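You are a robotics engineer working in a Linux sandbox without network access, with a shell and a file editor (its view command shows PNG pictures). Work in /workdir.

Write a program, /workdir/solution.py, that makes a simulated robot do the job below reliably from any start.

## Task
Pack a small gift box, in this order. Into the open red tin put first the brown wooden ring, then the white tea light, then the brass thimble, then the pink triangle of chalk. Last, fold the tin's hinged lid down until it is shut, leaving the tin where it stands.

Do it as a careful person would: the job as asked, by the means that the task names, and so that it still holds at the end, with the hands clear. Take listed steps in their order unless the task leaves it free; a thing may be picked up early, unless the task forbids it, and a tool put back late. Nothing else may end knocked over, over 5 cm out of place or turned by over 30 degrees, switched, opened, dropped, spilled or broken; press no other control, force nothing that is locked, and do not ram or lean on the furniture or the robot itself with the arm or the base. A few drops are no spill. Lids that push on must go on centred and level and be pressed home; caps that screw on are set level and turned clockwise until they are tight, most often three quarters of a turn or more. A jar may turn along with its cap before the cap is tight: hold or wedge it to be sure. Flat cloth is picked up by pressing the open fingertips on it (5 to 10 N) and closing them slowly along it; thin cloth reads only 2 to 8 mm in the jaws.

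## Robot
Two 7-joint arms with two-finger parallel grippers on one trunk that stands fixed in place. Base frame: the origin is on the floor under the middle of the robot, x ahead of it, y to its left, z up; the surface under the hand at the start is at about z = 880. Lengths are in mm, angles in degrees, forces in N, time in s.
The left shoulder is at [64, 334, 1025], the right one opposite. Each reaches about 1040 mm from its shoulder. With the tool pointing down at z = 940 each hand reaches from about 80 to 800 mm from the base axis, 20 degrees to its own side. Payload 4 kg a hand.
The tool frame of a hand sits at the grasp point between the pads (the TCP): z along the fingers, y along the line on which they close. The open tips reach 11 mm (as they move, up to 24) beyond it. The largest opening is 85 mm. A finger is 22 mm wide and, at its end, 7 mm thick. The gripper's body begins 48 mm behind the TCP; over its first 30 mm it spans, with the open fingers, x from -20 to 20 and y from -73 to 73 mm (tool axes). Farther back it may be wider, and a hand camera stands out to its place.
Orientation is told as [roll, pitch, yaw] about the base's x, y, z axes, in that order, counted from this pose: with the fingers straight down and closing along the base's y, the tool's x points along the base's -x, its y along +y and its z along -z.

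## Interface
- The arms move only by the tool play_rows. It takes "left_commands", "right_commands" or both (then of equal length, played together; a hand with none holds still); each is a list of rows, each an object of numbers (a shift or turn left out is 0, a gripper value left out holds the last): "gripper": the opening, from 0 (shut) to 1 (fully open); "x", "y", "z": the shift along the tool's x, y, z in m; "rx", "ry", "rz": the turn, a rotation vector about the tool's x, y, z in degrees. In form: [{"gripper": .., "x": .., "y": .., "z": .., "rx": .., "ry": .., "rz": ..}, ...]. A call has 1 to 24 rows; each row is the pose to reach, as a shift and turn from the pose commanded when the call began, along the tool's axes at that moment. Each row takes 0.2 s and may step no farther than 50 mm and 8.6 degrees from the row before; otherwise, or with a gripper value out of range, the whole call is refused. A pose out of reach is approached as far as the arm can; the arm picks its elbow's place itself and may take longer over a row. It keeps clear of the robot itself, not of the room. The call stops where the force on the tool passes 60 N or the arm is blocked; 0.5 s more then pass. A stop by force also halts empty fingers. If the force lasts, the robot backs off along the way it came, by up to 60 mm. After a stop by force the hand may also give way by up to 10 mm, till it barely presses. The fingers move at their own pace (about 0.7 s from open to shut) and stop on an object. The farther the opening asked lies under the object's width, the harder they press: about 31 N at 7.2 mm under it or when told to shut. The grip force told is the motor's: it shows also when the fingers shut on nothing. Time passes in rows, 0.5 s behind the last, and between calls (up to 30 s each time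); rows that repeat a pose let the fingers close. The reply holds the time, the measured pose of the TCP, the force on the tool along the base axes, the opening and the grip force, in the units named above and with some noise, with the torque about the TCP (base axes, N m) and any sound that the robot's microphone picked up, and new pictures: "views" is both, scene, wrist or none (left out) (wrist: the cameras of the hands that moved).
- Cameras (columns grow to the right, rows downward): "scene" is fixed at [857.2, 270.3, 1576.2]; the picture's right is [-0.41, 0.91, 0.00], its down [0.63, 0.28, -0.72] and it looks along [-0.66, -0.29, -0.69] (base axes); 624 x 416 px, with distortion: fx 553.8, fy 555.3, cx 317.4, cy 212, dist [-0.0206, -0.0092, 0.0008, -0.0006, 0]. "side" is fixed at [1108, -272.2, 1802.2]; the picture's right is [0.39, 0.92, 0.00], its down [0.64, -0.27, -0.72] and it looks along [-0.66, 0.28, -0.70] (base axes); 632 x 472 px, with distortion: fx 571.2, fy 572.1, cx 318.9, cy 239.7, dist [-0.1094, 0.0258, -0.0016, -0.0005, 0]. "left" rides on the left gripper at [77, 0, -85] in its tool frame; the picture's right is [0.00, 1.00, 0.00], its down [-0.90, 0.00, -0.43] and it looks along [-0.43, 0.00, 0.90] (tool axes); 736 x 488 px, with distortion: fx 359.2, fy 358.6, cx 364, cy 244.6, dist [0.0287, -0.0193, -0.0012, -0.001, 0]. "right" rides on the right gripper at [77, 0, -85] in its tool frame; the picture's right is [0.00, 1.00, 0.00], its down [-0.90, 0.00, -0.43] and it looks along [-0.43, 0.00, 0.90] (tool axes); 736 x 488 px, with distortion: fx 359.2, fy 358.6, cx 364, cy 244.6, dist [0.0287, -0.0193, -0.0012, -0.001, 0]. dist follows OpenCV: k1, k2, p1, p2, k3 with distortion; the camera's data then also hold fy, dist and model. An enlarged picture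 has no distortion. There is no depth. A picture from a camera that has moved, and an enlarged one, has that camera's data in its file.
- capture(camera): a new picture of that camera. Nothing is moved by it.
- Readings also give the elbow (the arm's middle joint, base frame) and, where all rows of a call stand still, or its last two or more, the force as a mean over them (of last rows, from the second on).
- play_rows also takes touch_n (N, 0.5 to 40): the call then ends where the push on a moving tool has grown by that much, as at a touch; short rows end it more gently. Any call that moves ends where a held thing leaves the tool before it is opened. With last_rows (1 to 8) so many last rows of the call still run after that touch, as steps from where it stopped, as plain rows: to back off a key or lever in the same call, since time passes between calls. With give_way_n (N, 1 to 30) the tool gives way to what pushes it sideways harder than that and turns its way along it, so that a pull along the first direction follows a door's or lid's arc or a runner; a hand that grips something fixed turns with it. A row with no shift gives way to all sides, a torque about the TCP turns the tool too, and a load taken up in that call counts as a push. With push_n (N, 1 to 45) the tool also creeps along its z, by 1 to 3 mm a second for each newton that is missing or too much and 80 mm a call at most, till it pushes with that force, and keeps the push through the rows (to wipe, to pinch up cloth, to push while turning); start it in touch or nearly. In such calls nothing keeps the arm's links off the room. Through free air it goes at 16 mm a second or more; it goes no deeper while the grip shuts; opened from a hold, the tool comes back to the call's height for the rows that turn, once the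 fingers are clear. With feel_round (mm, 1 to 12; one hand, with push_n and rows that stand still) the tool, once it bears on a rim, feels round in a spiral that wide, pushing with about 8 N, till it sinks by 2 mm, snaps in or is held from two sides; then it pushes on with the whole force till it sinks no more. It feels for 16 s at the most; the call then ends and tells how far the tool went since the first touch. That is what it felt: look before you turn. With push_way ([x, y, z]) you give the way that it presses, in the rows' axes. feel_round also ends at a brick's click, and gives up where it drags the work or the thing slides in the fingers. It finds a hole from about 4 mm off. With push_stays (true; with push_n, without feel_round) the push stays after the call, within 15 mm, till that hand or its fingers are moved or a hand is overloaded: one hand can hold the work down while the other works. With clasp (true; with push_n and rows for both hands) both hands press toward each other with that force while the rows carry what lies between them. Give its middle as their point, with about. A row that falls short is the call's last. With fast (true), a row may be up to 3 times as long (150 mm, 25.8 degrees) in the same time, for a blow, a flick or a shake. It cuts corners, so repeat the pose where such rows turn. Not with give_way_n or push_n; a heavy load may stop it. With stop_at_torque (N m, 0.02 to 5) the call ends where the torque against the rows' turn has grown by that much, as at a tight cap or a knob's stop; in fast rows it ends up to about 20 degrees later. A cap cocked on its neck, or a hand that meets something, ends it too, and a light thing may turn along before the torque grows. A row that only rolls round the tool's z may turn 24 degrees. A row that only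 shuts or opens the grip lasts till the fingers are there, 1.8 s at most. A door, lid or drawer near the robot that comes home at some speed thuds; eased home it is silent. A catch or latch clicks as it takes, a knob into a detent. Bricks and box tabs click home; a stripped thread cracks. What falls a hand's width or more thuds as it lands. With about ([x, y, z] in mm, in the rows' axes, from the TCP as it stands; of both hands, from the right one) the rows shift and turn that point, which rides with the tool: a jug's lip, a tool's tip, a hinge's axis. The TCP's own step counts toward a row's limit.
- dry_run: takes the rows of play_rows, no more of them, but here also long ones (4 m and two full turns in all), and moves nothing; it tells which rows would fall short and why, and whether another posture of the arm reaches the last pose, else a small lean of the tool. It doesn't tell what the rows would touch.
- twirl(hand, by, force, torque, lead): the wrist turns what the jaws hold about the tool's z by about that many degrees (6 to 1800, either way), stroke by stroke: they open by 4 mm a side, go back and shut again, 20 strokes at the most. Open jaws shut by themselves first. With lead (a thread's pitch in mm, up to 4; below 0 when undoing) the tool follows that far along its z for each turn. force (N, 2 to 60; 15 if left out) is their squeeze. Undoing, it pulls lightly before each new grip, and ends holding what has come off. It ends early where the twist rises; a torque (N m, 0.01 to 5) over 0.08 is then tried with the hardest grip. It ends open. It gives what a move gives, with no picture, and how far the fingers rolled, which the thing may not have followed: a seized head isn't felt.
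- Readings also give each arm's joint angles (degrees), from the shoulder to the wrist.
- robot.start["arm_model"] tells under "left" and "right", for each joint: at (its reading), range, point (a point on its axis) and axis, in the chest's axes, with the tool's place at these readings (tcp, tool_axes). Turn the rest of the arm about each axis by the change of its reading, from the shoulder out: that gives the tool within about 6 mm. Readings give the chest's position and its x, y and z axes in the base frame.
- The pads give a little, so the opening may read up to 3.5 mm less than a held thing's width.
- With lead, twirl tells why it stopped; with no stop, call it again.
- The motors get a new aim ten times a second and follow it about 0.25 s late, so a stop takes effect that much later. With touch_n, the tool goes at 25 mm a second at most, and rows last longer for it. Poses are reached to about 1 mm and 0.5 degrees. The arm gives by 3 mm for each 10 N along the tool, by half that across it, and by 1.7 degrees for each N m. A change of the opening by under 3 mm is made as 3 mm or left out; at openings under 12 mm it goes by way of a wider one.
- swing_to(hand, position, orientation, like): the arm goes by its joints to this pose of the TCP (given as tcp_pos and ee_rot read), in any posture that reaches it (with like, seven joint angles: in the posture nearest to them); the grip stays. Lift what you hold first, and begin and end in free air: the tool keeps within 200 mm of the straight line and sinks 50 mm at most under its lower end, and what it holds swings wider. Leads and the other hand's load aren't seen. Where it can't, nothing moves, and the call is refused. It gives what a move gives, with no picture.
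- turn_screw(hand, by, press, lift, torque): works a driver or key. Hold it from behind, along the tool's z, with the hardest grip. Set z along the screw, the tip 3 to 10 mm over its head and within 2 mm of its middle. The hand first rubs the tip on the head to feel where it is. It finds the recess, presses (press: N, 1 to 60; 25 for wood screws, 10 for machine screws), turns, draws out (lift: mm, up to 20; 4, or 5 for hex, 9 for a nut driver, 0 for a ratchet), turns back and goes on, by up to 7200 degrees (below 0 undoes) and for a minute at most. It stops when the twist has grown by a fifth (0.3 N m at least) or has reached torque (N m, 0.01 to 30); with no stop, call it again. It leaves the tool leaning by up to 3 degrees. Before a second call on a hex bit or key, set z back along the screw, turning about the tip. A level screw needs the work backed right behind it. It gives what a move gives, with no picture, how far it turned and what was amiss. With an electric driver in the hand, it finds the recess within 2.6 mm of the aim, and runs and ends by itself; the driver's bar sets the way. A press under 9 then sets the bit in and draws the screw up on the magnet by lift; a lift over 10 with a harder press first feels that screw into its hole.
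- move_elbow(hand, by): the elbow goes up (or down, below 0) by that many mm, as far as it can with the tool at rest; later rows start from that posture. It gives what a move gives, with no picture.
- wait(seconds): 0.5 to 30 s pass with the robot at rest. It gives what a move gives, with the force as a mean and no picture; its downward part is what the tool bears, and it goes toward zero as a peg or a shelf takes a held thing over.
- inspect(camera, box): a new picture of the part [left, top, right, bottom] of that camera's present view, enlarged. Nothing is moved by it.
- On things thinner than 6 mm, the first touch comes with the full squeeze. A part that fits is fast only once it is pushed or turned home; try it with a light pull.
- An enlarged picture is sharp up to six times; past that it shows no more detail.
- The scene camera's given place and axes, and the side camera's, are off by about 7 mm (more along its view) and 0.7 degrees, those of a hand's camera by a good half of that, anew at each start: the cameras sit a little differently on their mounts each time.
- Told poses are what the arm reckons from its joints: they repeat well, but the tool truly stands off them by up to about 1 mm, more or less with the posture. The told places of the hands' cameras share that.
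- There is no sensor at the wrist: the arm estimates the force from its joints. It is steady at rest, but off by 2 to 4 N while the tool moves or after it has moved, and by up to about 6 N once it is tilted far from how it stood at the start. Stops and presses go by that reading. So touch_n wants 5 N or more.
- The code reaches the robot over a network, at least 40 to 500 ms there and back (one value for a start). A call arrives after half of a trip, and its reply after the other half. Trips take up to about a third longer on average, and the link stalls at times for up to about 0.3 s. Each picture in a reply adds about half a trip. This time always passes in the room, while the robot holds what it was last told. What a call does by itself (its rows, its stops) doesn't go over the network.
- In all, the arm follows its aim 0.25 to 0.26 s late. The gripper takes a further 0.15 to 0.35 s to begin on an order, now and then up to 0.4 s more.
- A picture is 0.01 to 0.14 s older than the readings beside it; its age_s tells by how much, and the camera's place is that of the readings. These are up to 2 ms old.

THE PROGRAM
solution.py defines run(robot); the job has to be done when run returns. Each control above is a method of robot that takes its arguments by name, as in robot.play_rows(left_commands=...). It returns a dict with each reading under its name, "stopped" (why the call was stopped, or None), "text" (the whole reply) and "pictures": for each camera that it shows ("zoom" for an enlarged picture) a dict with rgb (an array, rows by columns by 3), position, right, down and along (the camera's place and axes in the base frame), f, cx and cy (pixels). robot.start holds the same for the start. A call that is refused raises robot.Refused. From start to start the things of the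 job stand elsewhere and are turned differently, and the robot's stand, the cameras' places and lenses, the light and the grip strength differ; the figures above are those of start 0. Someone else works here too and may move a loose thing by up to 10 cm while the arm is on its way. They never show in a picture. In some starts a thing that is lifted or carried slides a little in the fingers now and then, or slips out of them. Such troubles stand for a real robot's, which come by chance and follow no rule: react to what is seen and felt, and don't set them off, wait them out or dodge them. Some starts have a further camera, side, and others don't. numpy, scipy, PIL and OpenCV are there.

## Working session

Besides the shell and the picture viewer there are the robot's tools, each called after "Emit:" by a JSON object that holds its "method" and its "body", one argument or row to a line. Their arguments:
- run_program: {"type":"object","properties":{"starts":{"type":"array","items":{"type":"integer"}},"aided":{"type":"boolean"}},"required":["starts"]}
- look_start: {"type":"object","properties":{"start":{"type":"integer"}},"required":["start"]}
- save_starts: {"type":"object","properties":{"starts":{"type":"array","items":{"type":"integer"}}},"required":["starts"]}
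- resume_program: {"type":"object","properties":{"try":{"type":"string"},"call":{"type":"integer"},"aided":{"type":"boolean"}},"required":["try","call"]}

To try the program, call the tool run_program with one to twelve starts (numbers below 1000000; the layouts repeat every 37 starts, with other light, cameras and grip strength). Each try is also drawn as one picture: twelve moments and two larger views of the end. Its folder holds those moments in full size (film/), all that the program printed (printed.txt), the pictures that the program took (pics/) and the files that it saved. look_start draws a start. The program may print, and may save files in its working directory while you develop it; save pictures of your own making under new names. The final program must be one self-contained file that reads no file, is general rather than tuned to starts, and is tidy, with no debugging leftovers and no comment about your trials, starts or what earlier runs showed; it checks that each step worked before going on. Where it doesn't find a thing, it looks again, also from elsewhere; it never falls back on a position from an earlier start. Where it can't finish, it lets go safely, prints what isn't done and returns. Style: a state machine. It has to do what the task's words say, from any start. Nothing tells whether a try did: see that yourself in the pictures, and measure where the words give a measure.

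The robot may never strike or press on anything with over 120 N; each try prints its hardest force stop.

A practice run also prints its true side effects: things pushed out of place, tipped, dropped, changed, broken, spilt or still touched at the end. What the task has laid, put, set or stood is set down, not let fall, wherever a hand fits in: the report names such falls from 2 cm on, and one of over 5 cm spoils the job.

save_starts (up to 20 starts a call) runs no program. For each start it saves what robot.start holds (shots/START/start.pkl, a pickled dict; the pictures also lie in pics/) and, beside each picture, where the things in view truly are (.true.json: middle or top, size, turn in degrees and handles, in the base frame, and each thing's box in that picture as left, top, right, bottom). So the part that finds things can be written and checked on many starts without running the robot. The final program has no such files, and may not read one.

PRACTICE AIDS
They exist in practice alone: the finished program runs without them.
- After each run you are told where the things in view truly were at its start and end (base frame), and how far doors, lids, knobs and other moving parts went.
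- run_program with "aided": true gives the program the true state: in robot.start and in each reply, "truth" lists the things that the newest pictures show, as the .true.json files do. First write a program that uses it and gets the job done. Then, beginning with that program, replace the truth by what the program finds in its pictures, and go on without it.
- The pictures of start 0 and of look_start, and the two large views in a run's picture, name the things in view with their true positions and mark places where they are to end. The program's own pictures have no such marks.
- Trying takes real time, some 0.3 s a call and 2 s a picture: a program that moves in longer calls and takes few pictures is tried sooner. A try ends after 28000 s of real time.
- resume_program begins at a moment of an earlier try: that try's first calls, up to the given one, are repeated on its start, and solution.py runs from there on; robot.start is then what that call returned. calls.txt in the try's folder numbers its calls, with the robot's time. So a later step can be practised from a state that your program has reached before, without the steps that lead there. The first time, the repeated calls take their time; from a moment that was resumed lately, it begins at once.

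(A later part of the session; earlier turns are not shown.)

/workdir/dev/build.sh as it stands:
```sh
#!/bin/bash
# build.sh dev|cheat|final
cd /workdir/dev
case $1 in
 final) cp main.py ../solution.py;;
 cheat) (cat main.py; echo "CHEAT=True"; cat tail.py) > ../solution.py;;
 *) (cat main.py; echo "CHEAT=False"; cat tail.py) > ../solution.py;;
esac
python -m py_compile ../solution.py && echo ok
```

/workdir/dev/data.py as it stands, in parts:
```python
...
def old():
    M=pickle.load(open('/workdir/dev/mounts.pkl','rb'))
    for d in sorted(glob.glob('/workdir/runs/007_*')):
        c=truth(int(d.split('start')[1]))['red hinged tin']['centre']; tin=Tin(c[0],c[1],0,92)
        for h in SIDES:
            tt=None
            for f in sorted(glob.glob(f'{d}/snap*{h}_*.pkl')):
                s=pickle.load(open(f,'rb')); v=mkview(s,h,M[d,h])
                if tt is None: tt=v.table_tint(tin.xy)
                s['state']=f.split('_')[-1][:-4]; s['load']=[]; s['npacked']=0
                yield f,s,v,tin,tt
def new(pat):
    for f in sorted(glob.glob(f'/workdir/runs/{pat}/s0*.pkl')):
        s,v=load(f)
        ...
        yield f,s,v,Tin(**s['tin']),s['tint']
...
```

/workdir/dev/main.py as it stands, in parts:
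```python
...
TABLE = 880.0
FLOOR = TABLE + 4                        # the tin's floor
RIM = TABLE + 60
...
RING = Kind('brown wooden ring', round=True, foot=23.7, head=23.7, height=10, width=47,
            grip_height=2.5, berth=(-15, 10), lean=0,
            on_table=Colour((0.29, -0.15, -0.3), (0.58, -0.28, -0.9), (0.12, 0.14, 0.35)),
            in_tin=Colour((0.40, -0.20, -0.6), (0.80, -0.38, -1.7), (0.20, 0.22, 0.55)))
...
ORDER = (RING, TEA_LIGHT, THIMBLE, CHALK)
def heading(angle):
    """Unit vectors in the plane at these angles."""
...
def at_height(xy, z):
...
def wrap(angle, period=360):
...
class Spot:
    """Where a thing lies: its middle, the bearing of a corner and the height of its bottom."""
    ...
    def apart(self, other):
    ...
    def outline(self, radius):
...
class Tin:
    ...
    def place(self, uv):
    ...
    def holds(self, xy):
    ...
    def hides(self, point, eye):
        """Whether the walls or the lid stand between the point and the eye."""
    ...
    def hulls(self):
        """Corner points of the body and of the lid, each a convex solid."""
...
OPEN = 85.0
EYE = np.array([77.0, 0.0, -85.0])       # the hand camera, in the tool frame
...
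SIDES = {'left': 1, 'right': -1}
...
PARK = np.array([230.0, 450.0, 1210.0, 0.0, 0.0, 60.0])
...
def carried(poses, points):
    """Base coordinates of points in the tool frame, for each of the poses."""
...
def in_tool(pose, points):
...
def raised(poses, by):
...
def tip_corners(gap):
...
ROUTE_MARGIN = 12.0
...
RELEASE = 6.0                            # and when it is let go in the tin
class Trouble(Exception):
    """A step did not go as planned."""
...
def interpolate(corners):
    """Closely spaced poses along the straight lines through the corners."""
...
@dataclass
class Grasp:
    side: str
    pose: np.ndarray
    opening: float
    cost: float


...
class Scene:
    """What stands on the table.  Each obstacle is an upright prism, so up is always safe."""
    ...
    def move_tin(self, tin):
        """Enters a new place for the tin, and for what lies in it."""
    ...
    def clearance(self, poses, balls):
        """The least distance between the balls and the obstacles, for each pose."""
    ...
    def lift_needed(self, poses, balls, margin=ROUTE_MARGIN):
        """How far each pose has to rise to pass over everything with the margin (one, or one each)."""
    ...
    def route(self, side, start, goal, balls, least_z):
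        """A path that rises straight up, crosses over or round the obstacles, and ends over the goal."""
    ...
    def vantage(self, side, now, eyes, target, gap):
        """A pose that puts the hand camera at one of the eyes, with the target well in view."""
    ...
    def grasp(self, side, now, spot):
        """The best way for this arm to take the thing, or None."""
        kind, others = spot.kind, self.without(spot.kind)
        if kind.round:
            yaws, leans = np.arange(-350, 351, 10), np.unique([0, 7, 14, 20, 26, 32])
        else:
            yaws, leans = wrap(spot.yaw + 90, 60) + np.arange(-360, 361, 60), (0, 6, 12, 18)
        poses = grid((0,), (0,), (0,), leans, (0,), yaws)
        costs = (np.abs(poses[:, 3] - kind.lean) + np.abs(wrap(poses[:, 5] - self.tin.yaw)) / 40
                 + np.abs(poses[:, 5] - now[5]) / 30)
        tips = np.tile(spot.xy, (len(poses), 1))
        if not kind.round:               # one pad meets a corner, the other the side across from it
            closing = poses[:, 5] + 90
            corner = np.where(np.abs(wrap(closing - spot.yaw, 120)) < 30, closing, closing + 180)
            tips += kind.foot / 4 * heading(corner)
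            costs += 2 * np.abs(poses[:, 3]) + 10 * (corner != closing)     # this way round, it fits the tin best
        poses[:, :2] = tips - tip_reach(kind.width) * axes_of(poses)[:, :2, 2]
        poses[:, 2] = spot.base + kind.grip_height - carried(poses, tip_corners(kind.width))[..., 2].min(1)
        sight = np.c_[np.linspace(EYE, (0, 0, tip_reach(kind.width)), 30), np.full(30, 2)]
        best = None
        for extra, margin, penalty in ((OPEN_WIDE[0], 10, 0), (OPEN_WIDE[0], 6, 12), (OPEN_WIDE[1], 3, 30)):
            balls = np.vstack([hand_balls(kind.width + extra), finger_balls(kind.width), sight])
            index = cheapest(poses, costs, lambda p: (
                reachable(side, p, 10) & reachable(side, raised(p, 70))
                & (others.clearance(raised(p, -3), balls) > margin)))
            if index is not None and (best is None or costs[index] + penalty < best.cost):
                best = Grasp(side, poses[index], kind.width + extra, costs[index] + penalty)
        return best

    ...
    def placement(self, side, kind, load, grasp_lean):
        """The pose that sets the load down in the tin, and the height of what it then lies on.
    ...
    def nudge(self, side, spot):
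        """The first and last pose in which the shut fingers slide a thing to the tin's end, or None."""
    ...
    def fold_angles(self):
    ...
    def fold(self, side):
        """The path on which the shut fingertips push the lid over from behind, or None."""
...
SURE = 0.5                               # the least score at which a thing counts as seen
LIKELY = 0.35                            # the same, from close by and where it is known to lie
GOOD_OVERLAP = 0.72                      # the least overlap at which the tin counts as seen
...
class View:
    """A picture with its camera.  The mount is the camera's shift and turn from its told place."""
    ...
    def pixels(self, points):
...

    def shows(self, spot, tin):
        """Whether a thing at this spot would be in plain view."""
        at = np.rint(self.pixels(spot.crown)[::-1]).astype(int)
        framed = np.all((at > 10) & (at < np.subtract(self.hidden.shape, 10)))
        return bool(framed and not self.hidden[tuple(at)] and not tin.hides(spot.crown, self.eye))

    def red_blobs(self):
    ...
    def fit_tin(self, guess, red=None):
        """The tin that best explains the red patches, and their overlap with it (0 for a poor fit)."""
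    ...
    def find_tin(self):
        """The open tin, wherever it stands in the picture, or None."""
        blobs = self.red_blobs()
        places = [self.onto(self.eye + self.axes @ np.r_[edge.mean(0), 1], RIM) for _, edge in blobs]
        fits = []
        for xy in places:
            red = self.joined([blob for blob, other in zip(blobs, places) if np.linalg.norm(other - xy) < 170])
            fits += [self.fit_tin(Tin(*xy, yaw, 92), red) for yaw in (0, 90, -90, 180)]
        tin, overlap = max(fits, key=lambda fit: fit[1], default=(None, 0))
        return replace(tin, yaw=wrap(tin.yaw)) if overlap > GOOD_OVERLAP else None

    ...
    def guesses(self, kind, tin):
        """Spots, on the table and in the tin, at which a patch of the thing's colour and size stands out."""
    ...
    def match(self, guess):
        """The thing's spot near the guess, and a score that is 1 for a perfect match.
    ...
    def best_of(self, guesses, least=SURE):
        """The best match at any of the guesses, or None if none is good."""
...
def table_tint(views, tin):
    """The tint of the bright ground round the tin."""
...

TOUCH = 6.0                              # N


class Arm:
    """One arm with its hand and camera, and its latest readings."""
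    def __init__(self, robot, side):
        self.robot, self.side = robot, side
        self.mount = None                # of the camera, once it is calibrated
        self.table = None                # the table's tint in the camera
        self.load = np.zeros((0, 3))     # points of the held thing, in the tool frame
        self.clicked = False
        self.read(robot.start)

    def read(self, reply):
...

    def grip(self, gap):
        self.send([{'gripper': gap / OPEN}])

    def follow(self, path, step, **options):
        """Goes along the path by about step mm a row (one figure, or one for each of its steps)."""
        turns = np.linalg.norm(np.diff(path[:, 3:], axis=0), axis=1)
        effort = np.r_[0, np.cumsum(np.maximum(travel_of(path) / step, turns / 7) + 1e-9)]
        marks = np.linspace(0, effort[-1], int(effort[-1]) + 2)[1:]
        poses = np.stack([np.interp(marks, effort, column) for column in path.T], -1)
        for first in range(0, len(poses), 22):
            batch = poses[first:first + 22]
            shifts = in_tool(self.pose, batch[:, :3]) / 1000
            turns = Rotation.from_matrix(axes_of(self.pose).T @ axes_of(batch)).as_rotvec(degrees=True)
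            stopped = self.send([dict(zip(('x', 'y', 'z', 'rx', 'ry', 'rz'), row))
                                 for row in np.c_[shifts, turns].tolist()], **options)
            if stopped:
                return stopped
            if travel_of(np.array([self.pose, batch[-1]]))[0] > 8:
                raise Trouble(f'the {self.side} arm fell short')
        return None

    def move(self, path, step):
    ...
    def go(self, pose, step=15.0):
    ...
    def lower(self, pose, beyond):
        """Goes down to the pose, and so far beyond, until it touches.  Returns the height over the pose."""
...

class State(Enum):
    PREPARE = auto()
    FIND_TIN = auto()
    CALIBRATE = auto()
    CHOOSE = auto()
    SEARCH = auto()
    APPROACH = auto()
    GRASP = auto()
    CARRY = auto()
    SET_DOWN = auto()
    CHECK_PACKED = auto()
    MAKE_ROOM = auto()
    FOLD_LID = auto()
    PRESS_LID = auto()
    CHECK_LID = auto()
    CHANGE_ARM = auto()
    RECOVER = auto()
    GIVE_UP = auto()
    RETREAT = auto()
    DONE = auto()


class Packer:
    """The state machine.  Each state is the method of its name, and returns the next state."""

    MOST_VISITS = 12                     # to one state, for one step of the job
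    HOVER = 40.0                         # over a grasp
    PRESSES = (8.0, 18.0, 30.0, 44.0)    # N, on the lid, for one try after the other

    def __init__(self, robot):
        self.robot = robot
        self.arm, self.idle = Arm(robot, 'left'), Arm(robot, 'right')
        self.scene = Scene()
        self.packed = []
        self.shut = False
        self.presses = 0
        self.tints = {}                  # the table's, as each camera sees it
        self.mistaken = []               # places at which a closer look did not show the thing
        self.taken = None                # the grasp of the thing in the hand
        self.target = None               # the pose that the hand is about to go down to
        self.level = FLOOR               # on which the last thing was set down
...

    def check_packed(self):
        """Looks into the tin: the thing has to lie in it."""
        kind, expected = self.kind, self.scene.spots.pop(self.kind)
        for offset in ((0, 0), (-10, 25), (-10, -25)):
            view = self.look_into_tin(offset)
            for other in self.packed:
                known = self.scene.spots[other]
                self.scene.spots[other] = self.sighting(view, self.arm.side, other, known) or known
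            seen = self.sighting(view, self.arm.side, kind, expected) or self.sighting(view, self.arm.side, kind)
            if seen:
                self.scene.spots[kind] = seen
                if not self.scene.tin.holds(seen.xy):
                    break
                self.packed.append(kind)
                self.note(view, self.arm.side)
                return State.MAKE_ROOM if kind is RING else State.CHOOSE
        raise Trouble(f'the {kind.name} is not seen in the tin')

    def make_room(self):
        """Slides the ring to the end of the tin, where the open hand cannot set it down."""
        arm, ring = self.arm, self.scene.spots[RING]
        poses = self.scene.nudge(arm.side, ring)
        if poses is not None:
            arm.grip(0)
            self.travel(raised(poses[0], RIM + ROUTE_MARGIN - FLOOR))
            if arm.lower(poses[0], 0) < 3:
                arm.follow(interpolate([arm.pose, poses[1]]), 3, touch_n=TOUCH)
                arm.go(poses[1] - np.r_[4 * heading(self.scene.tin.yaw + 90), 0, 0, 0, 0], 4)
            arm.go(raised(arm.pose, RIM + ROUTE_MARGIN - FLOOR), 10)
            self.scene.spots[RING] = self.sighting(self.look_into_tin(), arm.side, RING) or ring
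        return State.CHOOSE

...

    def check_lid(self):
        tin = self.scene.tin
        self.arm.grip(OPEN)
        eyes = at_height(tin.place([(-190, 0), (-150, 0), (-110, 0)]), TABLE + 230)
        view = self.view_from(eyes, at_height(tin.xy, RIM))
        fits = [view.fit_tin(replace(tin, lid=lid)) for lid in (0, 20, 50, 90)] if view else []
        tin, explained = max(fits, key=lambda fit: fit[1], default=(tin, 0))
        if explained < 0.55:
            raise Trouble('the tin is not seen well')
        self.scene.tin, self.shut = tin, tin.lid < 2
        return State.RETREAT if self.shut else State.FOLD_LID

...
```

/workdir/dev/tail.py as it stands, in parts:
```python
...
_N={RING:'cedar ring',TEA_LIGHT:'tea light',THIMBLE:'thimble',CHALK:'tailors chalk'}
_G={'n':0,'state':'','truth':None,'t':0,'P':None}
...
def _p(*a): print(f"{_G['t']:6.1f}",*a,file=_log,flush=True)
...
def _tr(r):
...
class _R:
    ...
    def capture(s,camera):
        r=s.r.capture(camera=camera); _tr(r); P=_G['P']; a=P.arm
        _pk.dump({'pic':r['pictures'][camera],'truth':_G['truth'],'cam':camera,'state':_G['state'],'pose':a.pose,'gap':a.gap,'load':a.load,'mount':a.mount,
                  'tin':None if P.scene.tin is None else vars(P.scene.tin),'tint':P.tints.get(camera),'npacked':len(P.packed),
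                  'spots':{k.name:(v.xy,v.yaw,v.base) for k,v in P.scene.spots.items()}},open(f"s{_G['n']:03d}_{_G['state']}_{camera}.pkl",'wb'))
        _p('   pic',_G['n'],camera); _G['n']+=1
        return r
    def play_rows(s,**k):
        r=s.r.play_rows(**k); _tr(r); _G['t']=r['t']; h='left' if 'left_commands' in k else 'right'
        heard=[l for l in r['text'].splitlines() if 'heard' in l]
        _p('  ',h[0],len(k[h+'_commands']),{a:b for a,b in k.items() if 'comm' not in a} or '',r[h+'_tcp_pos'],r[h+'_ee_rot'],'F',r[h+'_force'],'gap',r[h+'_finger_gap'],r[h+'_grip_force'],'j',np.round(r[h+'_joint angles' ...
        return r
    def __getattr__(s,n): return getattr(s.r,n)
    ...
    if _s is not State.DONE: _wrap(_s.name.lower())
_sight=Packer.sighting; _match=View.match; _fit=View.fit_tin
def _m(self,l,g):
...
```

```bash
cd /workdir/dev; python - <<'E'
s=open('main.py').read()
def rep(a,b,n=1):
    global s
    assert s.count(a)==n,(s.count(a),a)
    s=s.replace(a,b)
rep('''class Grasp:
    side: str
    pose: np.ndarray''','''class Grasp:
    spot: Spot
    pose: np.ndarray''')
rep("best = Grasp(side, poses[index]","best = Grasp(spot, poses[index]")
rep('''            if stopped:
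                return stopped
''','''            if len(self.load) and not self.squeezing:
                raise Trouble('the thing slipped out of the fingers')
            if stopped:
                return stopped
''')
rep('''    def grip(self, gap):''','''    def settle(self):
        self.read(self.robot.wait(seconds=1.0))

    def grip(self, gap):''')
s=s[:s.index('class State(Enum):')]+'''class State(Enum):
    PREPARE = auto()
    FIND_TIN = auto()
    CALIBRATE = auto()
    CHOOSE = auto()
    SEARCH = auto()
    LOCATE = auto()
    APPROACH = auto()
    GRASP = auto()
    CARRY = auto()
    SET_DOWN = auto()
    CHECK_PACKED = auto()
    MAKE_ROOM = auto()
    FOLD_LID = auto()
    PRESS_LID = auto()
    CHECK_LID = auto()
    CHANGE_ARM = auto()
    RECOVER = auto()
    PUT_BACK = auto()
    GIVE_UP = auto()
    RETREAT = auto()
    DONE = auto()


class Packer:
    """The state machine.  Each state is the method of its name, and returns the next state."""

    MOST_VISITS = 20                     # to one state, for one step of the job
    HOVER = 40.0                         # over a grasp
    PRESSES = (8.0, 18.0, 30.0, 40.0)    # N, on the lid, one after the other

    def __init__(self, robot):
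        self.robot = robot
        self.arm, self.idle = Arm(robot, 'left'), Arm(robot, 'right')
        self.scene = Scene()
        self.packed = []
        self.shut = False
        self.visits = Counter()
        self.mistaken = []               # spots at which a closer look did not show the thing
        self.taken = None                # the grasp that is planned, or was last made
        self.target = None               # the pose that sets the held thing down in the tin
        self.level = FLOOR               # the height on which it is set down

    def run(self):
        state = State.PREPARE
        while state is not State.DONE:
            self.visits[state, len(self.packed)] += 1
            if self.visited(state) > self.MOST_VISITS:
                state = State.GIVE_UP
            try:
                state = getattr(self, state.name.lower())()
            except (Trouble, self.robot.Refused) as trouble:
                print(f'{state.name}: {trouble}')
                state = State.DONE if state in (State.GIVE_UP, State.RETREAT) else State.RECOVER
        left = [f'the {kind.name} is not in the tin' for kind in ORDER if kind not in self.packed]
        left += [] if self.shut else ['the lid is not shut']
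        print('Not done: ' + '; '.join(left) if left else 'All four things are in the tin, and its lid is shut.')

    # ---- helpers

    @property
    def kind(self):
        """The thing whose turn it is."""
        return ORDER[len(self.packed)]

    def visited(self, state):
        """How often the state has been entered in this step of the job."""
        return self.visits[state, len(self.packed)]

    def travel(self, goal, least_z=0.0, arm=None):
        """Takes the hand to the goal, or as near over it as a route may go; slowly where it is tight."""
        arm = arm or self.arm
        balls = arm.balls()
        path = self.scene.route(arm.side, arm.pose, goal, balls, least_z)
        arm.move(path, np.clip(self.scene.clearance(path[1:], balls), 6, 40))

    def rise(self):
        """Goes straight up until the hand is clear of everything."""
        lift = self.scene.lift_needed(self.arm.pose, self.arm.balls())
        if lift > 1:
            self.arm.go(raised(self.arm.pose, lift), 10)

    def park(self, arm):
        self.travel(PARK * (1, SIDES[arm.side], 1, 1, 1, SIDES[arm.side]), TABLE + 200, arm)

    def let_go(self, gap):
        self.arm.grip(gap)
        self.arm.load = NO_LOAD

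    def view_from(self, eyes, target):
        """A view of the target from the first of the eyes that the arm can get to, or None."""
        pose = self.scene.vantage(self.arm.side, self.arm.pose, eyes, target, self.arm.gap)
        if pose is None:
            return None
        self.travel(pose, min(pose[2], TABLE + 120))
        return self.arm.view()

    def fixed_views(self):
        for camera in ('scene', 'side'):
            if camera in self.robot.start['pictures']:
                yield View(self.robot.capture(camera=camera)['pictures'][camera])

    def sighting(self, view, kind):
        """The thing as this view shows it, or None.  A known spot that is out of view is trusted,
        unless the thing shows right under the camera."""
        tin, known = self.scene.tin, self.scene.spots.get(kind)
        in_view = known is not None and view.shows(known, tin)
        if in_view and (spot := view.best_of([known])):
            return spot
        lifted = kind is self.kind and self.visited(State.GRASP) > 0
        return view.best_of([
            guess for guess in view.guesses(kind, tin)
            if (lifted or not tin.holds(guess.xy))
            and (known is None or in_view or np.linalg.norm(guess.xy - view.eye[:2]) < 150)
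            and not any(wrong.kind is kind and wrong.apart(guess) < 25 for wrong in self.mistaken)])

    def note(self, view):
        """Enters the things still to pack that the view shows, and returns their spots."""
        seen = {kind: spot for kind in ORDER[len(self.packed):] if (spot := self.sighting(view, kind))}
        self.scene.spots.update(seen)
        return seen

    def seen_tin(self, view):
        """The tin as this view shows it, also if it has been moved a little, or None."""
        tin, overlap = view.fit_tin(self.scene.tin)
        if overlap < GOOD_OVERLAP:
            tin = view.find_tin()
        return tin if tin and np.linalg.norm(tin.xy - self.scene.tin.xy) < 130 else None

    def tin_has_moved(self, view):
        """Tells whether the view shows the tin at another place, and if so enters that."""
        tin = self.seen_tin(view)
        if tin is None or np.linalg.norm(tin.xy - self.scene.tin.xy) < 3.5:
            return False
        self.scene.move_tin(replace(tin, lid=self.scene.tin.lid))
        return True

    def look_into_tin(self, offset=(0, 0)):
        """A view from above, with the tin and what has been packed brought up to date."""
        tin = self.scene.tin
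        eyes = at_height(np.tile(tin.place(np.add(offset, (-6, 0))), (3, 1)), TABLE + np.array([230, 270, 310]))
        view = self.view_from(eyes, at_height(tin.xy, FLOOR))
        tin = view and self.seen_tin(view)
        if tin is None:
            raise Trouble('the tin is not seen well')
        self.scene.move_tin(tin)
        for kind in self.packed:
            known = self.scene.spots[kind]
            anywhere = [guess for guess in view.guesses(kind, tin) if tin.holds(guess.xy)]
            self.scene.spots[kind] = view.best_of([known]) or view.best_of(anywhere) or known
        return view

    # ---- states

    def prepare(self):
        for arm in (self.idle, self.arm):
            if arm.gap < OPEN - 3:
                arm.grip(OPEN)
        self.park(self.idle)
        return State.FIND_TIN

    def find_tin(self):
        self.scene.tin = None
        for x, y, lean in ((330, 30, 5), (420, 30, 15), (330, -150, 10), (330, 220, 10)):
            self.travel(np.array([x, y * SIDES[self.arm.side], TABLE + 330, lean, 0, 0.0]), TABLE + 230)
            self.scene.tin = self.arm.view().find_tin()
            if self.scene.tin:
                return State.CALIBRATE
        for view in self.fixed_views():
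            self.scene.tin = self.scene.tin or view.find_tin()
        return State.CALIBRATE if self.scene.tin else State.GIVE_UP

    def calibrate(self):
        """Looks at the tin from several sides, which tells both its place and the camera's mount."""
        arm, tin = self.arm, self.scene.tin
        views = []
        for bearing, reach, height in ((180, 210, 380), (180, 100, 290), (270, 110, 290), (345, 100, 300)):
            bearings = SIDES[arm.side] * (bearing - np.array([0, 20, 40]))
            views.append(self.view_from(at_height(tin.xy + reach * heading(bearings), TABLE + height),
                                        at_height(tin.xy, RIM)))
        views = [view for view in views if view]
        arm.mount, tin = calibrate(views, tin)
        arm.table = table_tint(views, tin)
        self.scene.move_tin(tin)
        for view in views:
            view.table = arm.table
            self.note(view)
        return State.CHOOSE

    def change_arm(self):
        self.arm.grip(OPEN)
        self.park(self.arm)
        self.arm, self.idle = self.idle, self.arm
        return State.CALIBRATE if self.arm.mount is None else State.CHOOSE

    def choose(self):
        if len(self.packed) == len(ORDER):
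            return State.FOLD_LID
        spot = self.scene.spots.get(self.kind)
        if spot is None:
            return State.SEARCH
        return State.CHECK_PACKED if self.scene.tin.holds(spot.xy) else State.LOCATE

    def search(self):
        """Looks for the thing whose turn it is: with the fixed cameras, then from all round the tin."""
        kind, tin = self.kind, self.scene.tin
        for view in self.fixed_views():
            view.table = table_tint([view], tin)
            if spot := self.sighting(view, kind):
                self.scene.spots[kind] = spot
                return State.CHOOSE
        self.arm.grip(OPEN)
        for uv in ((0, 0), (-150, 0), (-100, 150), (60, 150), (130, 0), (60, -150), (-100, -150)):
            target = tin.place(uv)
            view = self.view_from(at_height(target - [(0, 0), (60, 0), (120, 0)], TABLE + 310),
                                  at_height(target, TABLE))
            if view and kind in self.note(view):
                return State.CHOOSE
        self.mistaken.clear()
        print(f'SEARCH: the {kind.name} was not found')
        return State.SEARCH if self.visited(State.SEARCH) < 6 else State.GIVE_UP

    def locate(self):
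        """Looks at the thing from above until two views agree, as they do for what lies on the table."""
        kind, arm = self.kind, self.arm
        used, sightings = [], []
        for _ in range(4):
            spot = self.scene.spots[kind]
            if self.scene.tin.holds(spot.xy):
                return State.CHECK_PACKED
            now = carried(arm.pose, EYE[None])[0]
            eyes = at_height(spot.xy + np.vstack([r * heading(np.arange(0, 360, 45)) for r in (55, 130)]), TABLE + 280)
            eyes = [eye for eye in eyes if all(np.linalg.norm(eye - other) > 70 for other in used)]
            eyes.sort(key=lambda eye: (self.scene.tin.hides(at_height(spot.xy, TABLE), eye),
                                       np.linalg.norm(eye[:2] - spot.xy) > 100, np.linalg.norm(eye - now)))
            view = self.view_from(eyes, spot.crown)
            if view is None:
                break
            used.append(view.eye)
            self.tin_has_moved(view)
            if seen := self.note(view).get(kind):
                if any(seen.apart(earlier) < 6 for earlier in sightings):
                    return State.APPROACH
                sightings.append(seen)
        self.mistaken += sightings + [spot, self.scene.spots.pop(kind)]
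        return State.SEARCH

    def approach(self):
        """Hovers over the thing and looks again, until it lies where the grasp expects it."""
        kind, spot = self.kind, self.scene.spots[self.kind]
        own, other = (self.scene.grasp(arm.side, arm.pose, spot) for arm in (self.arm, self.idle))
        if other and (own is None or other.cost + 40 < own.cost):
            return State.CHANGE_ARM
        if own is None:
            raise Trouble(f'no hand can get at the {kind.name}')
        if abs(self.arm.gap - own.opening) > 3:
            self.arm.grip(own.opening)
        self.travel(raised(own.pose, self.HOVER), TABLE + 65)
        view = self.arm.view()
        self.note(view)
        seen = view.best_of([spot], LIKELY)
        if seen is None:
            return State.LOCATE
        self.scene.spots[kind] = seen
        self.taken = self.scene.grasp(self.arm.side, self.arm.pose, seen)
        if self.taken is None or self.taken.opening != own.opening:
            return State.APPROACH
        return State.GRASP if np.abs(self.taken.pose - own.pose).max() < 5 else State.APPROACH

    def grasp(self):
        """Feels for the table beside the thing, makes sure that it is still there, and lifts it."""
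        arm, kind, grasp, spot = self.arm, self.kind, self.taken, self.taken.spot
        free = carried(grasp.pose, tip_corners(arm.gap))[:, 2].min() - spot.base
        error = arm.lower(raised(grasp.pose, -free), 4)
        if error > 4:
            raise Trouble(f'a finger came down on something by the {kind.name}')
        pose = raised(grasp.pose, error)
        arm.go(pose, 4)
        seen = arm.view().best_of([spot], LIKELY)
        if seen is None or seen.apart(spot) > 5:
            raise Trouble(f'the {kind.name} is no longer between the fingers')
        arm.grip(kind.width - 7)
        if not arm.squeezing or abs(arm.gap - kind.width) > 5:
            arm.grip(grasp.opening)
            raise Trouble(f'the fingers did not get the {kind.name}')
        points = at_height(np.vstack([spot.outline(kind.foot), spot.outline(kind.foot / 2)[::3]]), spot.base)
        arm.load = in_tool(grasp.pose, points)
        del self.scene.spots[kind]
        arm.go(raised(pose, 30), 8)
        return State.CARRY

    def carry(self):
        """Brings the thing over its place in the tin, and checks the tin from there."""
        arm = self.arm
        self.target, self.level = self.scene.placement(arm.side, self.kind, arm.load, self.taken.pose[3])
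        self.travel(raised(self.target, RIM + ROUTE_MARGIN - self.level))
        return State.CARRY if self.tin_has_moved(arm.view()) else State.SET_DOWN

    def set_down(self):
        """Lowers the thing until it bears, and lets go of it."""
        arm, kind = self.arm, self.kind
        error = arm.lower(self.target, 5)
        if error > (5 if self.visited(State.SET_DOWN) == 1 else 16):
            raise Trouble(f'the {kind.name} met something {error:.0f} mm over its place')
        points = carried(arm.pose, arm.load)[:, :2]
        x, y = points[0] - points.mean(0)
        self.scene.spots[kind] = Spot(kind, points.mean(0), np.degrees(np.arctan2(y, x)), self.level)
        self.let_go(kind.width + RELEASE)
        arm.go(raised(arm.pose, RIM + ROUTE_MARGIN + 5 - self.level), 8)
        return State.CHECK_PACKED

    def check_packed(self):
        """Looks into the tin: the thing has to lie in it."""
        kind = self.kind
        for offset in ((0, 0), (-10, 25), (-10, -25)):
            view = self.look_into_tin(offset)
            if seen := self.note(view).get(kind):
                if not self.scene.tin.holds(seen.xy):
                    return State.LOCATE
                self.packed.append(kind)
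                return State.MAKE_ROOM if kind is RING else State.CHOOSE
        del self.scene.spots[kind]
        raise Trouble(f'the {kind.name} is not seen in the tin')

    def make_room(self):
        """Slides the ring to the end of the tin, where the open hand cannot set it down."""
        arm = self.arm
        poses = self.scene.nudge(arm.side, self.scene.spots[RING])
        if poses is not None:
            arm.grip(0)
            self.travel(raised(poses[0], RIM + ROUTE_MARGIN - FLOOR))
            if arm.lower(poses[0], 0) < 3:
                arm.follow(interpolate([arm.pose, poses[1]]), 3, touch_n=TOUCH)
                arm.go(poses[1] - np.r_[4 * heading(self.scene.tin.yaw + 90), 0, 0, 0, 0], 4)
            arm.go(raised(arm.pose, RIM + ROUTE_MARGIN - FLOOR), 10)
            self.look_into_tin()
        return State.CHOOSE

    def fold_lid(self):
        """Pushes the lid over from behind, until it is nearly shut."""
        arm, scene = self.arm, self.scene
        path = scene.fold(arm.side)
        if path is None:
            if scene.fold(self.idle.side) is None:
                raise Trouble('no hand can get behind the lid')
            return State.CHANGE_ARM
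        arm.grip(0)
        self.travel(path[0])
        if arm.lower(path[0], 0) > 5:
            raise Trouble('the fingers met something behind the lid')
        arm.clicked = False
        arm.follow(path, 4, touch_n=TOUCH + 2)
        angle = scene.fold_angles()[np.argmin(np.linalg.norm(path[:, :3] - arm.pose[:3], axis=1))]
        scene.tin = replace(scene.tin, lid=min(angle, scene.tin.lid))
        if angle > 15:
            raise Trouble('the lid resists')
        return State.PRESS_LID

    def press_lid(self):
        """Presses the lid home, harder and harder, until its catch clicks."""
        arm, start = self.arm, self.arm.pose
        for force in self.PRESSES:
            arm.follow(interpolate([arm.pose, raised(start, -36)]), 1.5, touch_n=force)
            if arm.clicked:
                break
        arm.go(raised(start, 30), 10)
        return State.CHECK_LID

    def check_lid(self):
        """Measures the lid's angle from in front of the tin."""
        tin = self.scene.tin
        self.arm.grip(OPEN)
        eyes = at_height(tin.place([(-190, 0), (-150, 0), (-110, 0)]), TABLE + 230)
        view = self.view_from(eyes, at_height(tin.xy, RIM))
        fits = [view.fit_tin(replace(tin, lid=lid)) for lid in (0, 20, 50, 90)] if view else []
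        tin, overlap = max(fits, key=lambda fit: fit[1], default=(tin, 0))
        if overlap < GOOD_OVERLAP:
            raise Trouble('the tin is not seen well')
        self.scene.move_tin(tin)
        self.shut = tin.lid < (4 if self.arm.clicked else 1)
        return State.RETREAT if self.shut else State.FOLD_LID

    def recover(self):
        """Gets the hand clear, and takes up the job again from what is seen."""
        arm, scene = self.arm, self.scene
        arm.settle()
        if len(arm.load) and not arm.squeezing:
            xy = carried(arm.pose, arm.load).mean(0)[:2]
            scene.spots[self.kind] = Spot(self.kind, xy, base=FLOOR if scene.tin.holds(xy) else TABLE)
            arm.load = NO_LOAD
        self.rise()
        if len(arm.load):
            return State.PUT_BACK
        if scene.tin is None or arm.mount is None:
            return State.FIND_TIN
        return State.CHECK_LID if len(self.packed) == len(ORDER) else State.CHOOSE

    def put_back(self):
        """Sets the held thing down where it was taken from, to take it afresh."""
        grasp = self.taken
        self.travel(raised(grasp.pose, self.HOVER))
        self.arm.lower(grasp.pose, 4)
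        self.let_go(grasp.opening)
        self.scene.spots[self.kind] = grasp.spot
        self.arm.go(raised(self.arm.pose, self.HOVER), 8)
        return State.CHOOSE

    def give_up(self):
        if len(self.arm.load):
            self.put_back()
        return State.RETREAT

    def retreat(self):
        self.rise()
        self.arm.grip(OPEN)
        self.park(self.arm)
        return State.DONE


def run(robot):
    Packer(robot).run()
'''
rep("self.load = np.zeros((0, 3))     # points","self.load = NO_LOAD              # points")
rep("TOUCH = 6.0                              # N\n","TOUCH = 6.0                              # N\nNO_LOAD = np.zeros((0, 3))\n")
open('main.py','w').write(s)

t=open('tail.py').read()
t=t.replace("'tint':P.tints.get(camera)","'tint':a.table")
t=t[:t.index("_sight=Packer.sighting")]+'''_best=View.best_of; _match=View.match; _fit=View.fit_tin
def _m(self,g):
    r=_match(self,g); _G['sc'].append(round(float(r[1]),2)); return r
View.match=_m
def _f(self,g,o=None):
    r=_fit(self,g,o)
    if o is None: _p('     fit',np.array(list(vars(r[0]).values())),round(r[1],2))
    return r
View.fit_tin=_f
def _b(self,guesses,least=SURE):
    _G['sc']=[]; r=_best(self,guesses,least)
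    if guesses and (r is not None or len(guesses)==1):
        kind=guesses[0].kind; t=[x for x in _G['truth'] or [] if x['name']==_N[kind]]; e=''
        if t:
            xy=np.array(t[0]['centre'][:2],float)-(0 if kind.round else 6.7*heading(t[0]['yaw']+90)); e=(xy,t[0]['centre'][2],t[0]['tilt'],'err',round(float(np.linalg.norm(xy-(r or guesses[0]).xy)),1))
        _p('     see',kind.name.split()[-1],None if r is None else (r.xy,round(r.yaw),r.base),_G['sc'],e)
    return r
View.best_of=_b
def run(robot):
    _tr(robot.start); P=Packer(_R(robot)); _G['P']=P; P.run()
'''
t=t.replace("""r['stopped'] or '',heard or '')
""","""(r['stopped'] or '').replace('the force on the tool changed by as much as was asked','TOUCH')[:150],heard or '')
        if len(_G['P'].arm.load) and _G['truth'] and not _G['P'].arm.load is None: pass
""")
open('tail.py','w').write(t)
E
./build.sh dev; python - <<'E'
import sys; sys.path.insert(0,'/workdir/dev')
from data import *
np.set_printoptions(precision=1,suppress=True,linewidth=200)
for f,s,v,tin,tt in new('009_*'):
    if s['state'] in('carry','check_packed','make_room','check_lid'):
        if s['state']=='check_lid': tin=replace(tin,lid=0)
        t,o=v.fit_tin(tin); tr=[x for x in s['truth'] if x['name']=='red hinged tin' and 'centre' in x][0]['centre']
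        print(f[14:].replace('_left.pkl',''),np.array([t.x-tr[0],t.y-tr[1],t.yaw,t.lid]),round(o,2),end=' | ')
        if s['state']=='check_lid': print()
E
```

```text
ok
009_start0/s008_carry [  0.4   0.    0.  121.9] 0.95 | 009_start0/s009_check_packed [-0.3  0.6 -0.1 91.7] 0.98 | 009_start0/s010_make_room [-0.1  0.5 -0.1 91.6] 0.98 | 009_start0/s014_carry [ 0.3  1.4 -0.  62. ] 0.97 | 009_start0/s015_check_packed [-0.1  0.8 -0.  91.8] 0.92 | 009_start0/s019_carry [ 0.4  0.3 -0.3 89.9] 0.91 | 009_start0/s020_check_packed [-0.   0.4 -0.1 91.6] 0.99 | 009_start0/s023_carry [  0.7  -0.2  -0.  118.5] 0.86 | 009_start0/s024_check_packed [-0.3  0.4 -0.1 91.6] 0.98 | 009_start0/s025_check_lid [1.1 0.4 0.2 0.7] 0.96 | 
009_start1/s008_carry [  1.5   0.5   0.2 118.3] 0.97 | 009_start1/s009_check_packed [ 0.4  1.8  0.3 91.8] 0.98 | 009_start1/s010_make_room [ 0.6  1.7 -0.  91.8] 0.97 | 009_start1/s015_carry [ 0.1  1.3 -0.2 91.8] 0.98 | 009_start1/s016_check_packed [ 0.6  1.7 -0.  91.7] 0.93 | 009_start1/s020_carry [ 2.6  0.6 -1.1 90.7] 0.97 | 009_start1/s021_check_packed [ 0.6  1.9 -0.  91.9] 0.98 | 009_start1/s024_carry [  1.6   0.2  -0.1 118.4] 0.91 | 009_start1/s025_check_packed [ 0.6  1.5 -0.2 91.7] 0.98 | 009_start1/s026_check_lid [ 1.9  0.9 -0.2  0.5] 0.93 | 
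009_start14/s008_carry [  1.7   0.6   0.4 120.3] 0.97 | 009_start14/s009_check_packed [ 0.8  1.4  0.4 91.7] 0.98 | 009_start14/s010_make_room [ 1.   1.3  0.1 91. ] 0.98 | 009_start14/s014_carry [  1.1   1.7   0.3 109.1] 0.97 | 009_start14/s015_check_packed [ 0.7  1.5  0.4 91.7] 0.93 | 009_start14/s020_carry [ 3.4  0.6  0.  86.7] 0.91 | 009_start14/s021_check_packed [ 0.6  1.5  0.4 91.8] 0.93 | 009_start14/s024_carry [  1.9   1.3   0.3 115.7] 0.95 | 009_start14/s025_check_packed [ 0.8  1.5  0.3 91.8] 0.93 | 009_start14/s026_check_lid [2.1 1.  0.6 0.5] 0.94 | 
009_start3/s006_carry [  0.4  -1.6  -0.3 114.3] 0.91 | 009_start3/s007_check_packed [-0.6 -0.6 -0.1 92.1] 0.98 | 009_start3/s008_make_room [-0.2 -0.6 -0.5 92.1] 0.97 | 009_start3/s013_carry [  0.8   0.1  -0.5 121.5] 0.95 | 009_start3/s014_check_packed [-0.3 -1.  -0.4 92.2] 0.98 | 009_start3/s022_carry [ 2.  -1.1 -1.1 86.3] 0.95 | 009_start3/s023_check_packed [-0.7 -0.4 -0.9 92.1] 0.93 | 009_start3/s027_carry [  0.8  -1.8  -1.1 114.7] 0.88 | 009_start3/s028_check_packed [-0.5 -0.9 -0.9 92.3] 0.93 | 009_start3/s029_check_lid [ 0.9 -1.5 -0.8  0.9] 0.96 | 
```

```bash
cd /workdir/dev; python - <<'E'
s=open('main.py').read()
def rep(a,b,n=1):
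    global s
    assert s.count(a)==n,(s.count(a),a)
    s=s.replace(a,b)
rep('''    def shows(self, spot, tin):
        """Whether a thing at this spot would be in plain view."""
        at = np.rint(self.pixels(spot.crown)[::-1]).astype(int)
        framed = np.all((at > 10) & (at < np.subtract(self.hidden.shape, 10)))
        return bool(framed and not self.hidden[tuple(at)] and not tin.hides(spot.crown, self.eye))
''','''    def frames(self, points):
        """Whether all the points lie within the picture."""
        at = self.pixels(points)
        return bool(np.all((at > 5) & (at < np.subtract(self.hidden.shape[::-1], 5))))

    def shows(self, spot, tin):
        """Whether a thing at this spot would be in plain view."""
        column, row = self.pixels(spot.crown).astype(int)
        return self.frames(spot.crown) and not self.hidden[row, column] and not tin.hides(spot.crown, self.eye)
''')
rep("        return replace(tin, yaw=wrap(tin.yaw)) if overlap > GOOD_OVERLAP else None","        return replace(tin, yaw=wrap(tin.yaw)) if overlap > GOOD_OVERLAP and self.frames(tin.hulls()[0]) else None")
rep("self.scene.tin.xy) < 3.5:","self.scene.tin.xy) < 6:")
open('main.py','w').write(s)
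E
./build.sh dev; cat > lg.py <<'E'
import sys,re
# compact state trace of a run
import glob
for d in sorted(glob.glob('/workdir/runs/'+sys.argv[1])):
    L=open(d+'/log.txt').read().splitlines()
    st=[m.group(1) for l in L if (m:=re.match(r'\s*[\d.]+ ([A-Z_]+) \d',l))]
    ab={'PREPARE':'P','FIND_TIN':'FT','CALIBRATE':'CAL','CHOOSE':'|','SEARCH':'SEARCH','LOCATE':'L','APPROACH':'A','GRASP':'G','CARRY':'C','SET_DOWN':'S','CHECK_PACKED':'K','MAKE_ROOM':'M','FOLD_LID':'F','PRESS_LID':'PR','CHECK_LID':'KL','RETREAT':'end'}
    print(d[14:],L[-1].split()[0],' '.join(ab.get(x,x) for x in st))
E
```

```text
ok
```

Emit:
{"method": "run_program", "body": {
  "starts": [6,20,25,9,22,32],
  "aided": true
}}

```text
start 6: the program ran to its end; ended at 246 s after 130 calls; force stops 0; side effects: none; picture: runs/010_start6/film.png
truly, at the start (base frame, mm): cedar ring middle [340.0, 84.0, 885.0], turned -150.0 degrees; red hinged tin top [500.0, 0.0, 884.0], turned -90.0 degrees; tea light middle [300.0, 208.0, 887.0], turned -121.0 degrees; thimble middle [494.0, 193.0, 890.0], turned -165.0 degrees; tailors chalk middle [613.0, 223.0, 883.0], turned -30.0 degrees; red hinged tin lid middle [551.0, 0.0, 988.0], turned to 92.0 degrees (shut 0.0, open 105.0); red hinged tin middle [500.0, 0.0, 910.0], turned -90.0 degrees; striped tea towel middle [500.0, -310.0, 881.0], its own corners [[720.0, -446.0, 881.0], [691.0, -146.0, 881.0], [289.0, -180.0, 881.0], [318.0, -480.0, 881.0]], 100% lying open
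truly, at the end (base frame, mm): cedar ring middle [486.0, 35.0, 889.0], turned 91.0 degrees; red hinged tin top [500.0, 0.0, 884.0], turned -90.0 degrees; tea light middle [518.0, -19.0, 891.0], turned 115.0 degrees; thimble middle [529.0, 27.0, 894.0], turned 136.0 degrees; tailors chalk middle [495.0, -39.0, 887.0], turned -117.0 degrees; red hinged tin lid middle [499.0, 0.0, 943.0], turned to -0.0 degrees (shut 0.0, open 105.0); ironing press plug middle [305.0, -560.0, 928.0], turned 90.0 degrees; striped tea towel middle [500.0, -310.0, 881.0], its own corners [[720.0, -446.0, 881.0], [691.0, -146.0, 881.0], [289.0, -180.0, 881.0], [318.0, -480.0, 881.0]], 100% lying open
truly, parts that move: red hinged tin lid turns from 0 (shut) to 105 (open) degrees: 92 at the start, -0 to 92 on the way, -0 at the end
All four things are in the tin, and its lid is shut.

start 20: the program ran to its end; ended at 548 s after 385 calls; force stops 0; side effects: tailors chalk broken; picture: runs/010_start20/film.png
truly, at the start (base frame, mm): cedar ring middle [346.0, -109.0, 885.0], turned 164.0 degrees; red hinged tin top [550.0, 0.0, 884.0], turned -90.0 degrees; tea light middle [340.0, 88.0, 887.0], turned 4.0 degrees; thimble middle [356.0, 38.0, 890.0], turned -83.0 degrees; tailors chalk middle [676.0, 131.0, 883.0], turned -179.0 degrees; red hinged tin lid middle [601.0, 0.0, 988.0], turned to 92.0 degrees (shut 0.0, open 105.0); red hinged tin middle [550.0, 0.0, 910.0], turned -90.0 degrees; striped tea towel middle [550.0, -310.0, 881.0], its own corners [[770.0, -446.0, 881.0], [741.0, -146.0, 881.0], [339.0, -180.0, 881.0], [368.0, -480.0, 881.0]], 100% lying open
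truly, at the end (base frame, mm): cedar ring middle [535.0, 41.0, 889.0], turned 61.0 degrees; red hinged tin top [550.0, 2.0, 884.0], turned -91.0 degrees; tea light middle [566.0, -17.0, 891.0], turned -117.0 degrees; thimble middle [579.0, 29.0, 894.0], turned 175.0 degrees; tailors chalk middle [-9269.0, 50040.0, -59997.0], turned -179.0 degrees; red hinged tin lid middle [601.0, 2.0, 988.0], turned to 92.0 degrees (shut 0.0, open 105.0); ironing press plug middle [355.0, -560.0, 928.0], turned 90.0 degrees
truly, parts that move: red hinged tin lid turns from 0 (shut) to 105 (open) degrees: 92 at the start, 92 to 92 on the way, 92 at the end
GRASP: the fingers did not get the pink chalk
GRASP: the fingers did not get the pink chalk
GRASP: the fingers did not get the pink chalk
GRASP: the fingers did not get the pink chalk
GRASP: the fingers did not get the pink chalk
GRASP: the fingers did not get the pink chalk
GRASP: the fingers did not get the pink chalk
GRASP: the fingers did not get the pink chalk
GRASP: the fingers did not get the pink chalk
GRASP: the fingers did not get the pink chalk
GRASP: the fingers did not get the pink chalk
GRASP: the fingers did not get the pink chalk
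GRASP: the fingers did not get the pink chalk
GRASP: the fingers did not get the pink chalk
GRASP: the fingers did not get the pink chalk
GRASP: the fingers did not get the pink chalk
GRASP: the fingers did not get the pink chalk
GRASP: the fingers did not get the pink chalk
GRASP: the fingers did not get the pink chalk
GRASP: the fingers did not get the pink chalk
Not done: the pink chalk is not in the tin; the lid is not shut

start 25: the program ran to its end; ended at 331 s after 244 calls; force stops 0; side effects: none; picture: runs/010_start25/film.png
truly, at the start (base frame, mm): cedar ring middle [335.0, 17.0, 885.0], turned 56.0 degrees; red hinged tin top [550.0, -50.0, 884.0], turned -90.0 degrees; tea light middle [420.0, 43.0, 887.0], turned 132.0 degrees; thimble middle [363.0, 137.0, 890.0], turned 138.0 degrees; tailors chalk middle [684.0, 100.0, 883.0], turned -87.0 degrees; red hinged tin lid middle [601.0, -50.0, 988.0], turned to 92.0 degrees (shut 0.0, open 105.0); red hinged tin middle [550.0, -50.0, 910.0], turned -90.0 degrees; striped tea towel middle [549.0, -360.0, 881.0], its own corners [[769.0, -496.0, 881.0], [741.0, -196.0, 881.0], [339.0, -230.0, 881.0], [368.0, -530.0, 881.0]], 100% lying open
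truly, at the end (base frame, mm): cedar ring middle [535.0, -13.0, 889.0], turned -60.0 degrees; red hinged tin top [550.0, -50.0, 884.0], turned -90.0 degrees; tea light middle [569.0, -71.0, 891.0], turned 4.0 degrees; thimble middle [581.0, -23.0, 892.0], turned 0.0 degrees; tailors chalk middle [684.0, 100.0, 883.0], turned -87.0 degrees; red hinged tin lid middle [601.0, -50.0, 988.0], turned to 92.0 degrees (shut 0.0, open 105.0); ironing press plug middle [355.0, -610.0, 928.0], turned 90.0 degrees
truly, parts that move: red hinged tin lid turns from 0 (shut) to 105 (open) degrees: 92 at the start, 92 to 92 on the way, 92 at the end
GRASP: the thing slipped out of the fingers
SET_DOWN: the brass thimble met something 6 mm over its place
PUT_BACK: the thing slipped out of the fingers
GRASP: the fingers did not get the brass thimble
GRASP: the brass thimble is no longer between the fingers
CHECK_PACKED: the brass thimble is not seen in the tin
CHECK_PACKED: the brass thimble is not seen in the tin
CHECK_PACKED: the brass thimble is not seen in the tin
CHECK_PACKED: the brass thimble is not seen in the tin
CHECK_PACKED: the brass thimble is not seen in the tin
CHECK_PACKED: the brass thimble is not seen in the tin
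CHECK_PACKED: the brass thimble is not seen in the tin
CHECK_PACKED: the brass thimble is not seen in the tin
CHECK_PACKED: the brass thimble is not seen in the tin
Not done: the brass thimble is not in the tin; the pink chalk is not in the tin; the lid is not shut

start 9: the program ran to its end; ended at 385 s after 260 calls; force stops 0; side effects: none; picture: runs/010_start9/film.png
truly, at the start (base frame, mm): cedar ring middle [331.0, -32.0, 885.0], turned -59.0 degrees; red hinged tin top [500.0, -50.0, 884.0], turned -90.0 degrees; tea light middle [595.0, 17.0, 887.0], turned 30.0 degrees; thimble middle [450.0, 41.0, 890.0], turned -160.0 degrees; tailors chalk middle [371.0, 39.0, 883.0], turned -100.0 degrees; red hinged tin lid middle [551.0, -50.0, 988.0], turned to 92.0 degrees (shut 0.0, open 105.0); striped tea towel middle [499.0, -360.0, 881.0], its own corners [[719.0, -496.0, 881.0], [691.0, -196.0, 881.0], [289.0, -230.0, 881.0], [318.0, -530.0, 881.0]], 100% lying open; red hinged tin middle [500.0, -50.0, 910.0], turned -90.0 degrees
truly, at the end (base frame, mm): cedar ring middle [484.0, -11.0, 889.0], turned 161.0 degrees; red hinged tin top [500.0, -47.0, 884.0], turned -90.0 degrees; tea light middle [518.0, -68.0, 891.0], turned 150.0 degrees; thimble middle [527.0, -19.0, 894.0], turned -70.0 degrees; tailors chalk middle [459.0, 2.0, 943.0], turned 178.0 degrees; red hinged tin lid middle [551.0, -47.0, 988.0], turned to 92.0 degrees (shut 0.0, open 105.0); ironing press plug middle [305.0, -610.0, 928.0], turned 90.0 degrees; striped tea towel middle [499.0, -360.0, 881.0], its own corners [[719.0, -496.0, 881.0], [691.0, -196.0, 881.0], [289.0, -230.0, 881.0], [318.0, -530.0, 881.0]], 100% lying open
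truly, parts that move: red hinged tin lid turns from 0 (shut) to 105 (open) degrees: 92 at the start, 92 to 92 on the way, 92 at the end
CARRY: the thing slipped out of the fingers
SEARCH: the pink chalk was not found
SEARCH: the pink chalk was not found
Not done: the pink chalk is not in the tin; the lid is not shut

start 22: the program ran to its end; ended at 283 s after 144 calls; force stops 0; side effects: none; picture: runs/010_start22/film.png
truly, at the start (base frame, mm): cedar ring middle [350.0, -55.0, 885.0], turned 37.0 degrees; red hinged tin top [450.0, 0.0, 884.0], turned -90.0 degrees; tea light middle [251.0, -83.0, 887.0], turned 43.0 degrees; thimble middle [328.0, 212.0, 890.0], turned -55.0 degrees; tailors chalk middle [506.0, 131.0, 883.0], turned 85.0 degrees; red hinged tin lid middle [501.0, 0.0, 988.0], turned to 92.0 degrees (shut 0.0, open 105.0); red hinged tin middle [450.0, 0.0, 910.0], turned -90.0 degrees; striped tea towel middle [449.0, -310.0, 881.0], its own corners [[669.0, -446.0, 881.0], [641.0, -146.0, 881.0], [239.0, -180.0, 881.0], [268.0, -480.0, 881.0]], 100% lying open
truly, at the end (base frame, mm): cedar ring middle [436.0, 33.0, 889.0], turned 19.0 degrees; red hinged tin top [450.0, 0.0, 884.0], turned -90.0 degrees; tea light middle [468.0, -19.0, 891.0], turned -45.0 degrees; thimble middle [477.0, 28.0, 894.0], turned -166.0 degrees; tailors chalk middle [440.0, -38.0, 887.0], turned -118.0 degrees; red hinged tin lid middle [449.0, 0.0, 943.0], turned to -0.0 degrees (shut 0.0, open 105.0); ironing press plug middle [255.0, -560.0, 928.0], turned 90.0 degrees; striped tea towel middle [449.0, -310.0, 881.0], its own corners [[669.0, -446.0, 881.0], [641.0, -146.0, 881.0], [239.0, -180.0, 881.0], [268.0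, -480.0, 881.0]], 100% lying open; ironing press cord middle [497.0, -550.0, 895.0]
truly, parts that move: red hinged tin lid turns from 0 (shut) to 105 (open) degrees: 92 at the start, -0 to 92 on the way, -0 at the end
CARRY: the thing slipped out of the fingers
All four things are in the tin, and its lid is shut.

start 32: the program ran to its end; ended at 317 s after 144 calls; force stops 0; side effects: none; picture: runs/010_start32/film.png
truly, at the start (base frame, mm): cedar ring middle [398.0, 124.0, 885.0], turned -119.0 degrees; red hinged tin top [500.0, 0.0, 884.0], turned -90.0 degrees; tea light middle [342.0, -3.0, 887.0], turned -147.0 degrees; thimble middle [341.0, 133.0, 890.0], turned -62.0 degrees; tailors chalk middle [597.0, 121.0, 883.0], turned 94.0 degrees; red hinged tin lid middle [551.0, 0.0, 988.0], turned to 92.0 degrees (shut 0.0, open 105.0); red hinged tin middle [500.0, 0.0, 910.0], turned -90.0 degrees; striped tea towel middle [499.0, -310.0, 881.0], its own corners [[719.0, -446.0, 881.0], [691.0, -146.0, 881.0], [289.0, -180.0, 881.0], [318.0, -480.0, 881.0]], 100% lying open
truly, at the end (base frame, mm): cedar ring middle [488.0, 36.0, 889.0], turned 86.0 degrees; tea light middle [517.0, -20.0, 891.0], turned 119.0 degrees; thimble middle [529.0, 28.0, 894.0], turned 170.0 degrees; tailors chalk middle [492.0, -37.0, 887.0], turned -118.0 degrees; red hinged tin lid middle [499.0, -1.0, 943.0], turned to -0.0 degrees (shut 0.0, open 105.0); ironing press plug middle [305.0, -560.0, 928.0], turned 90.0 degrees; striped tea towel middle [499.0, -310.0, 881.0], its own corners [[719.0, -446.0, 881.0], [691.0, -146.0, 881.0], [289.0, -180.0, 881.0], [318.0, -480.0, 881.0]], 100% lying open
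truly, parts that move: red hinged tin lid turns from 0 (shut) to 105 (open) degrees: 92 at the start, -0 to 92 on the way, -0 at the end
CARRY: the thing slipped out of the fingers
All four things are in the tin, and its lid is shut.
```

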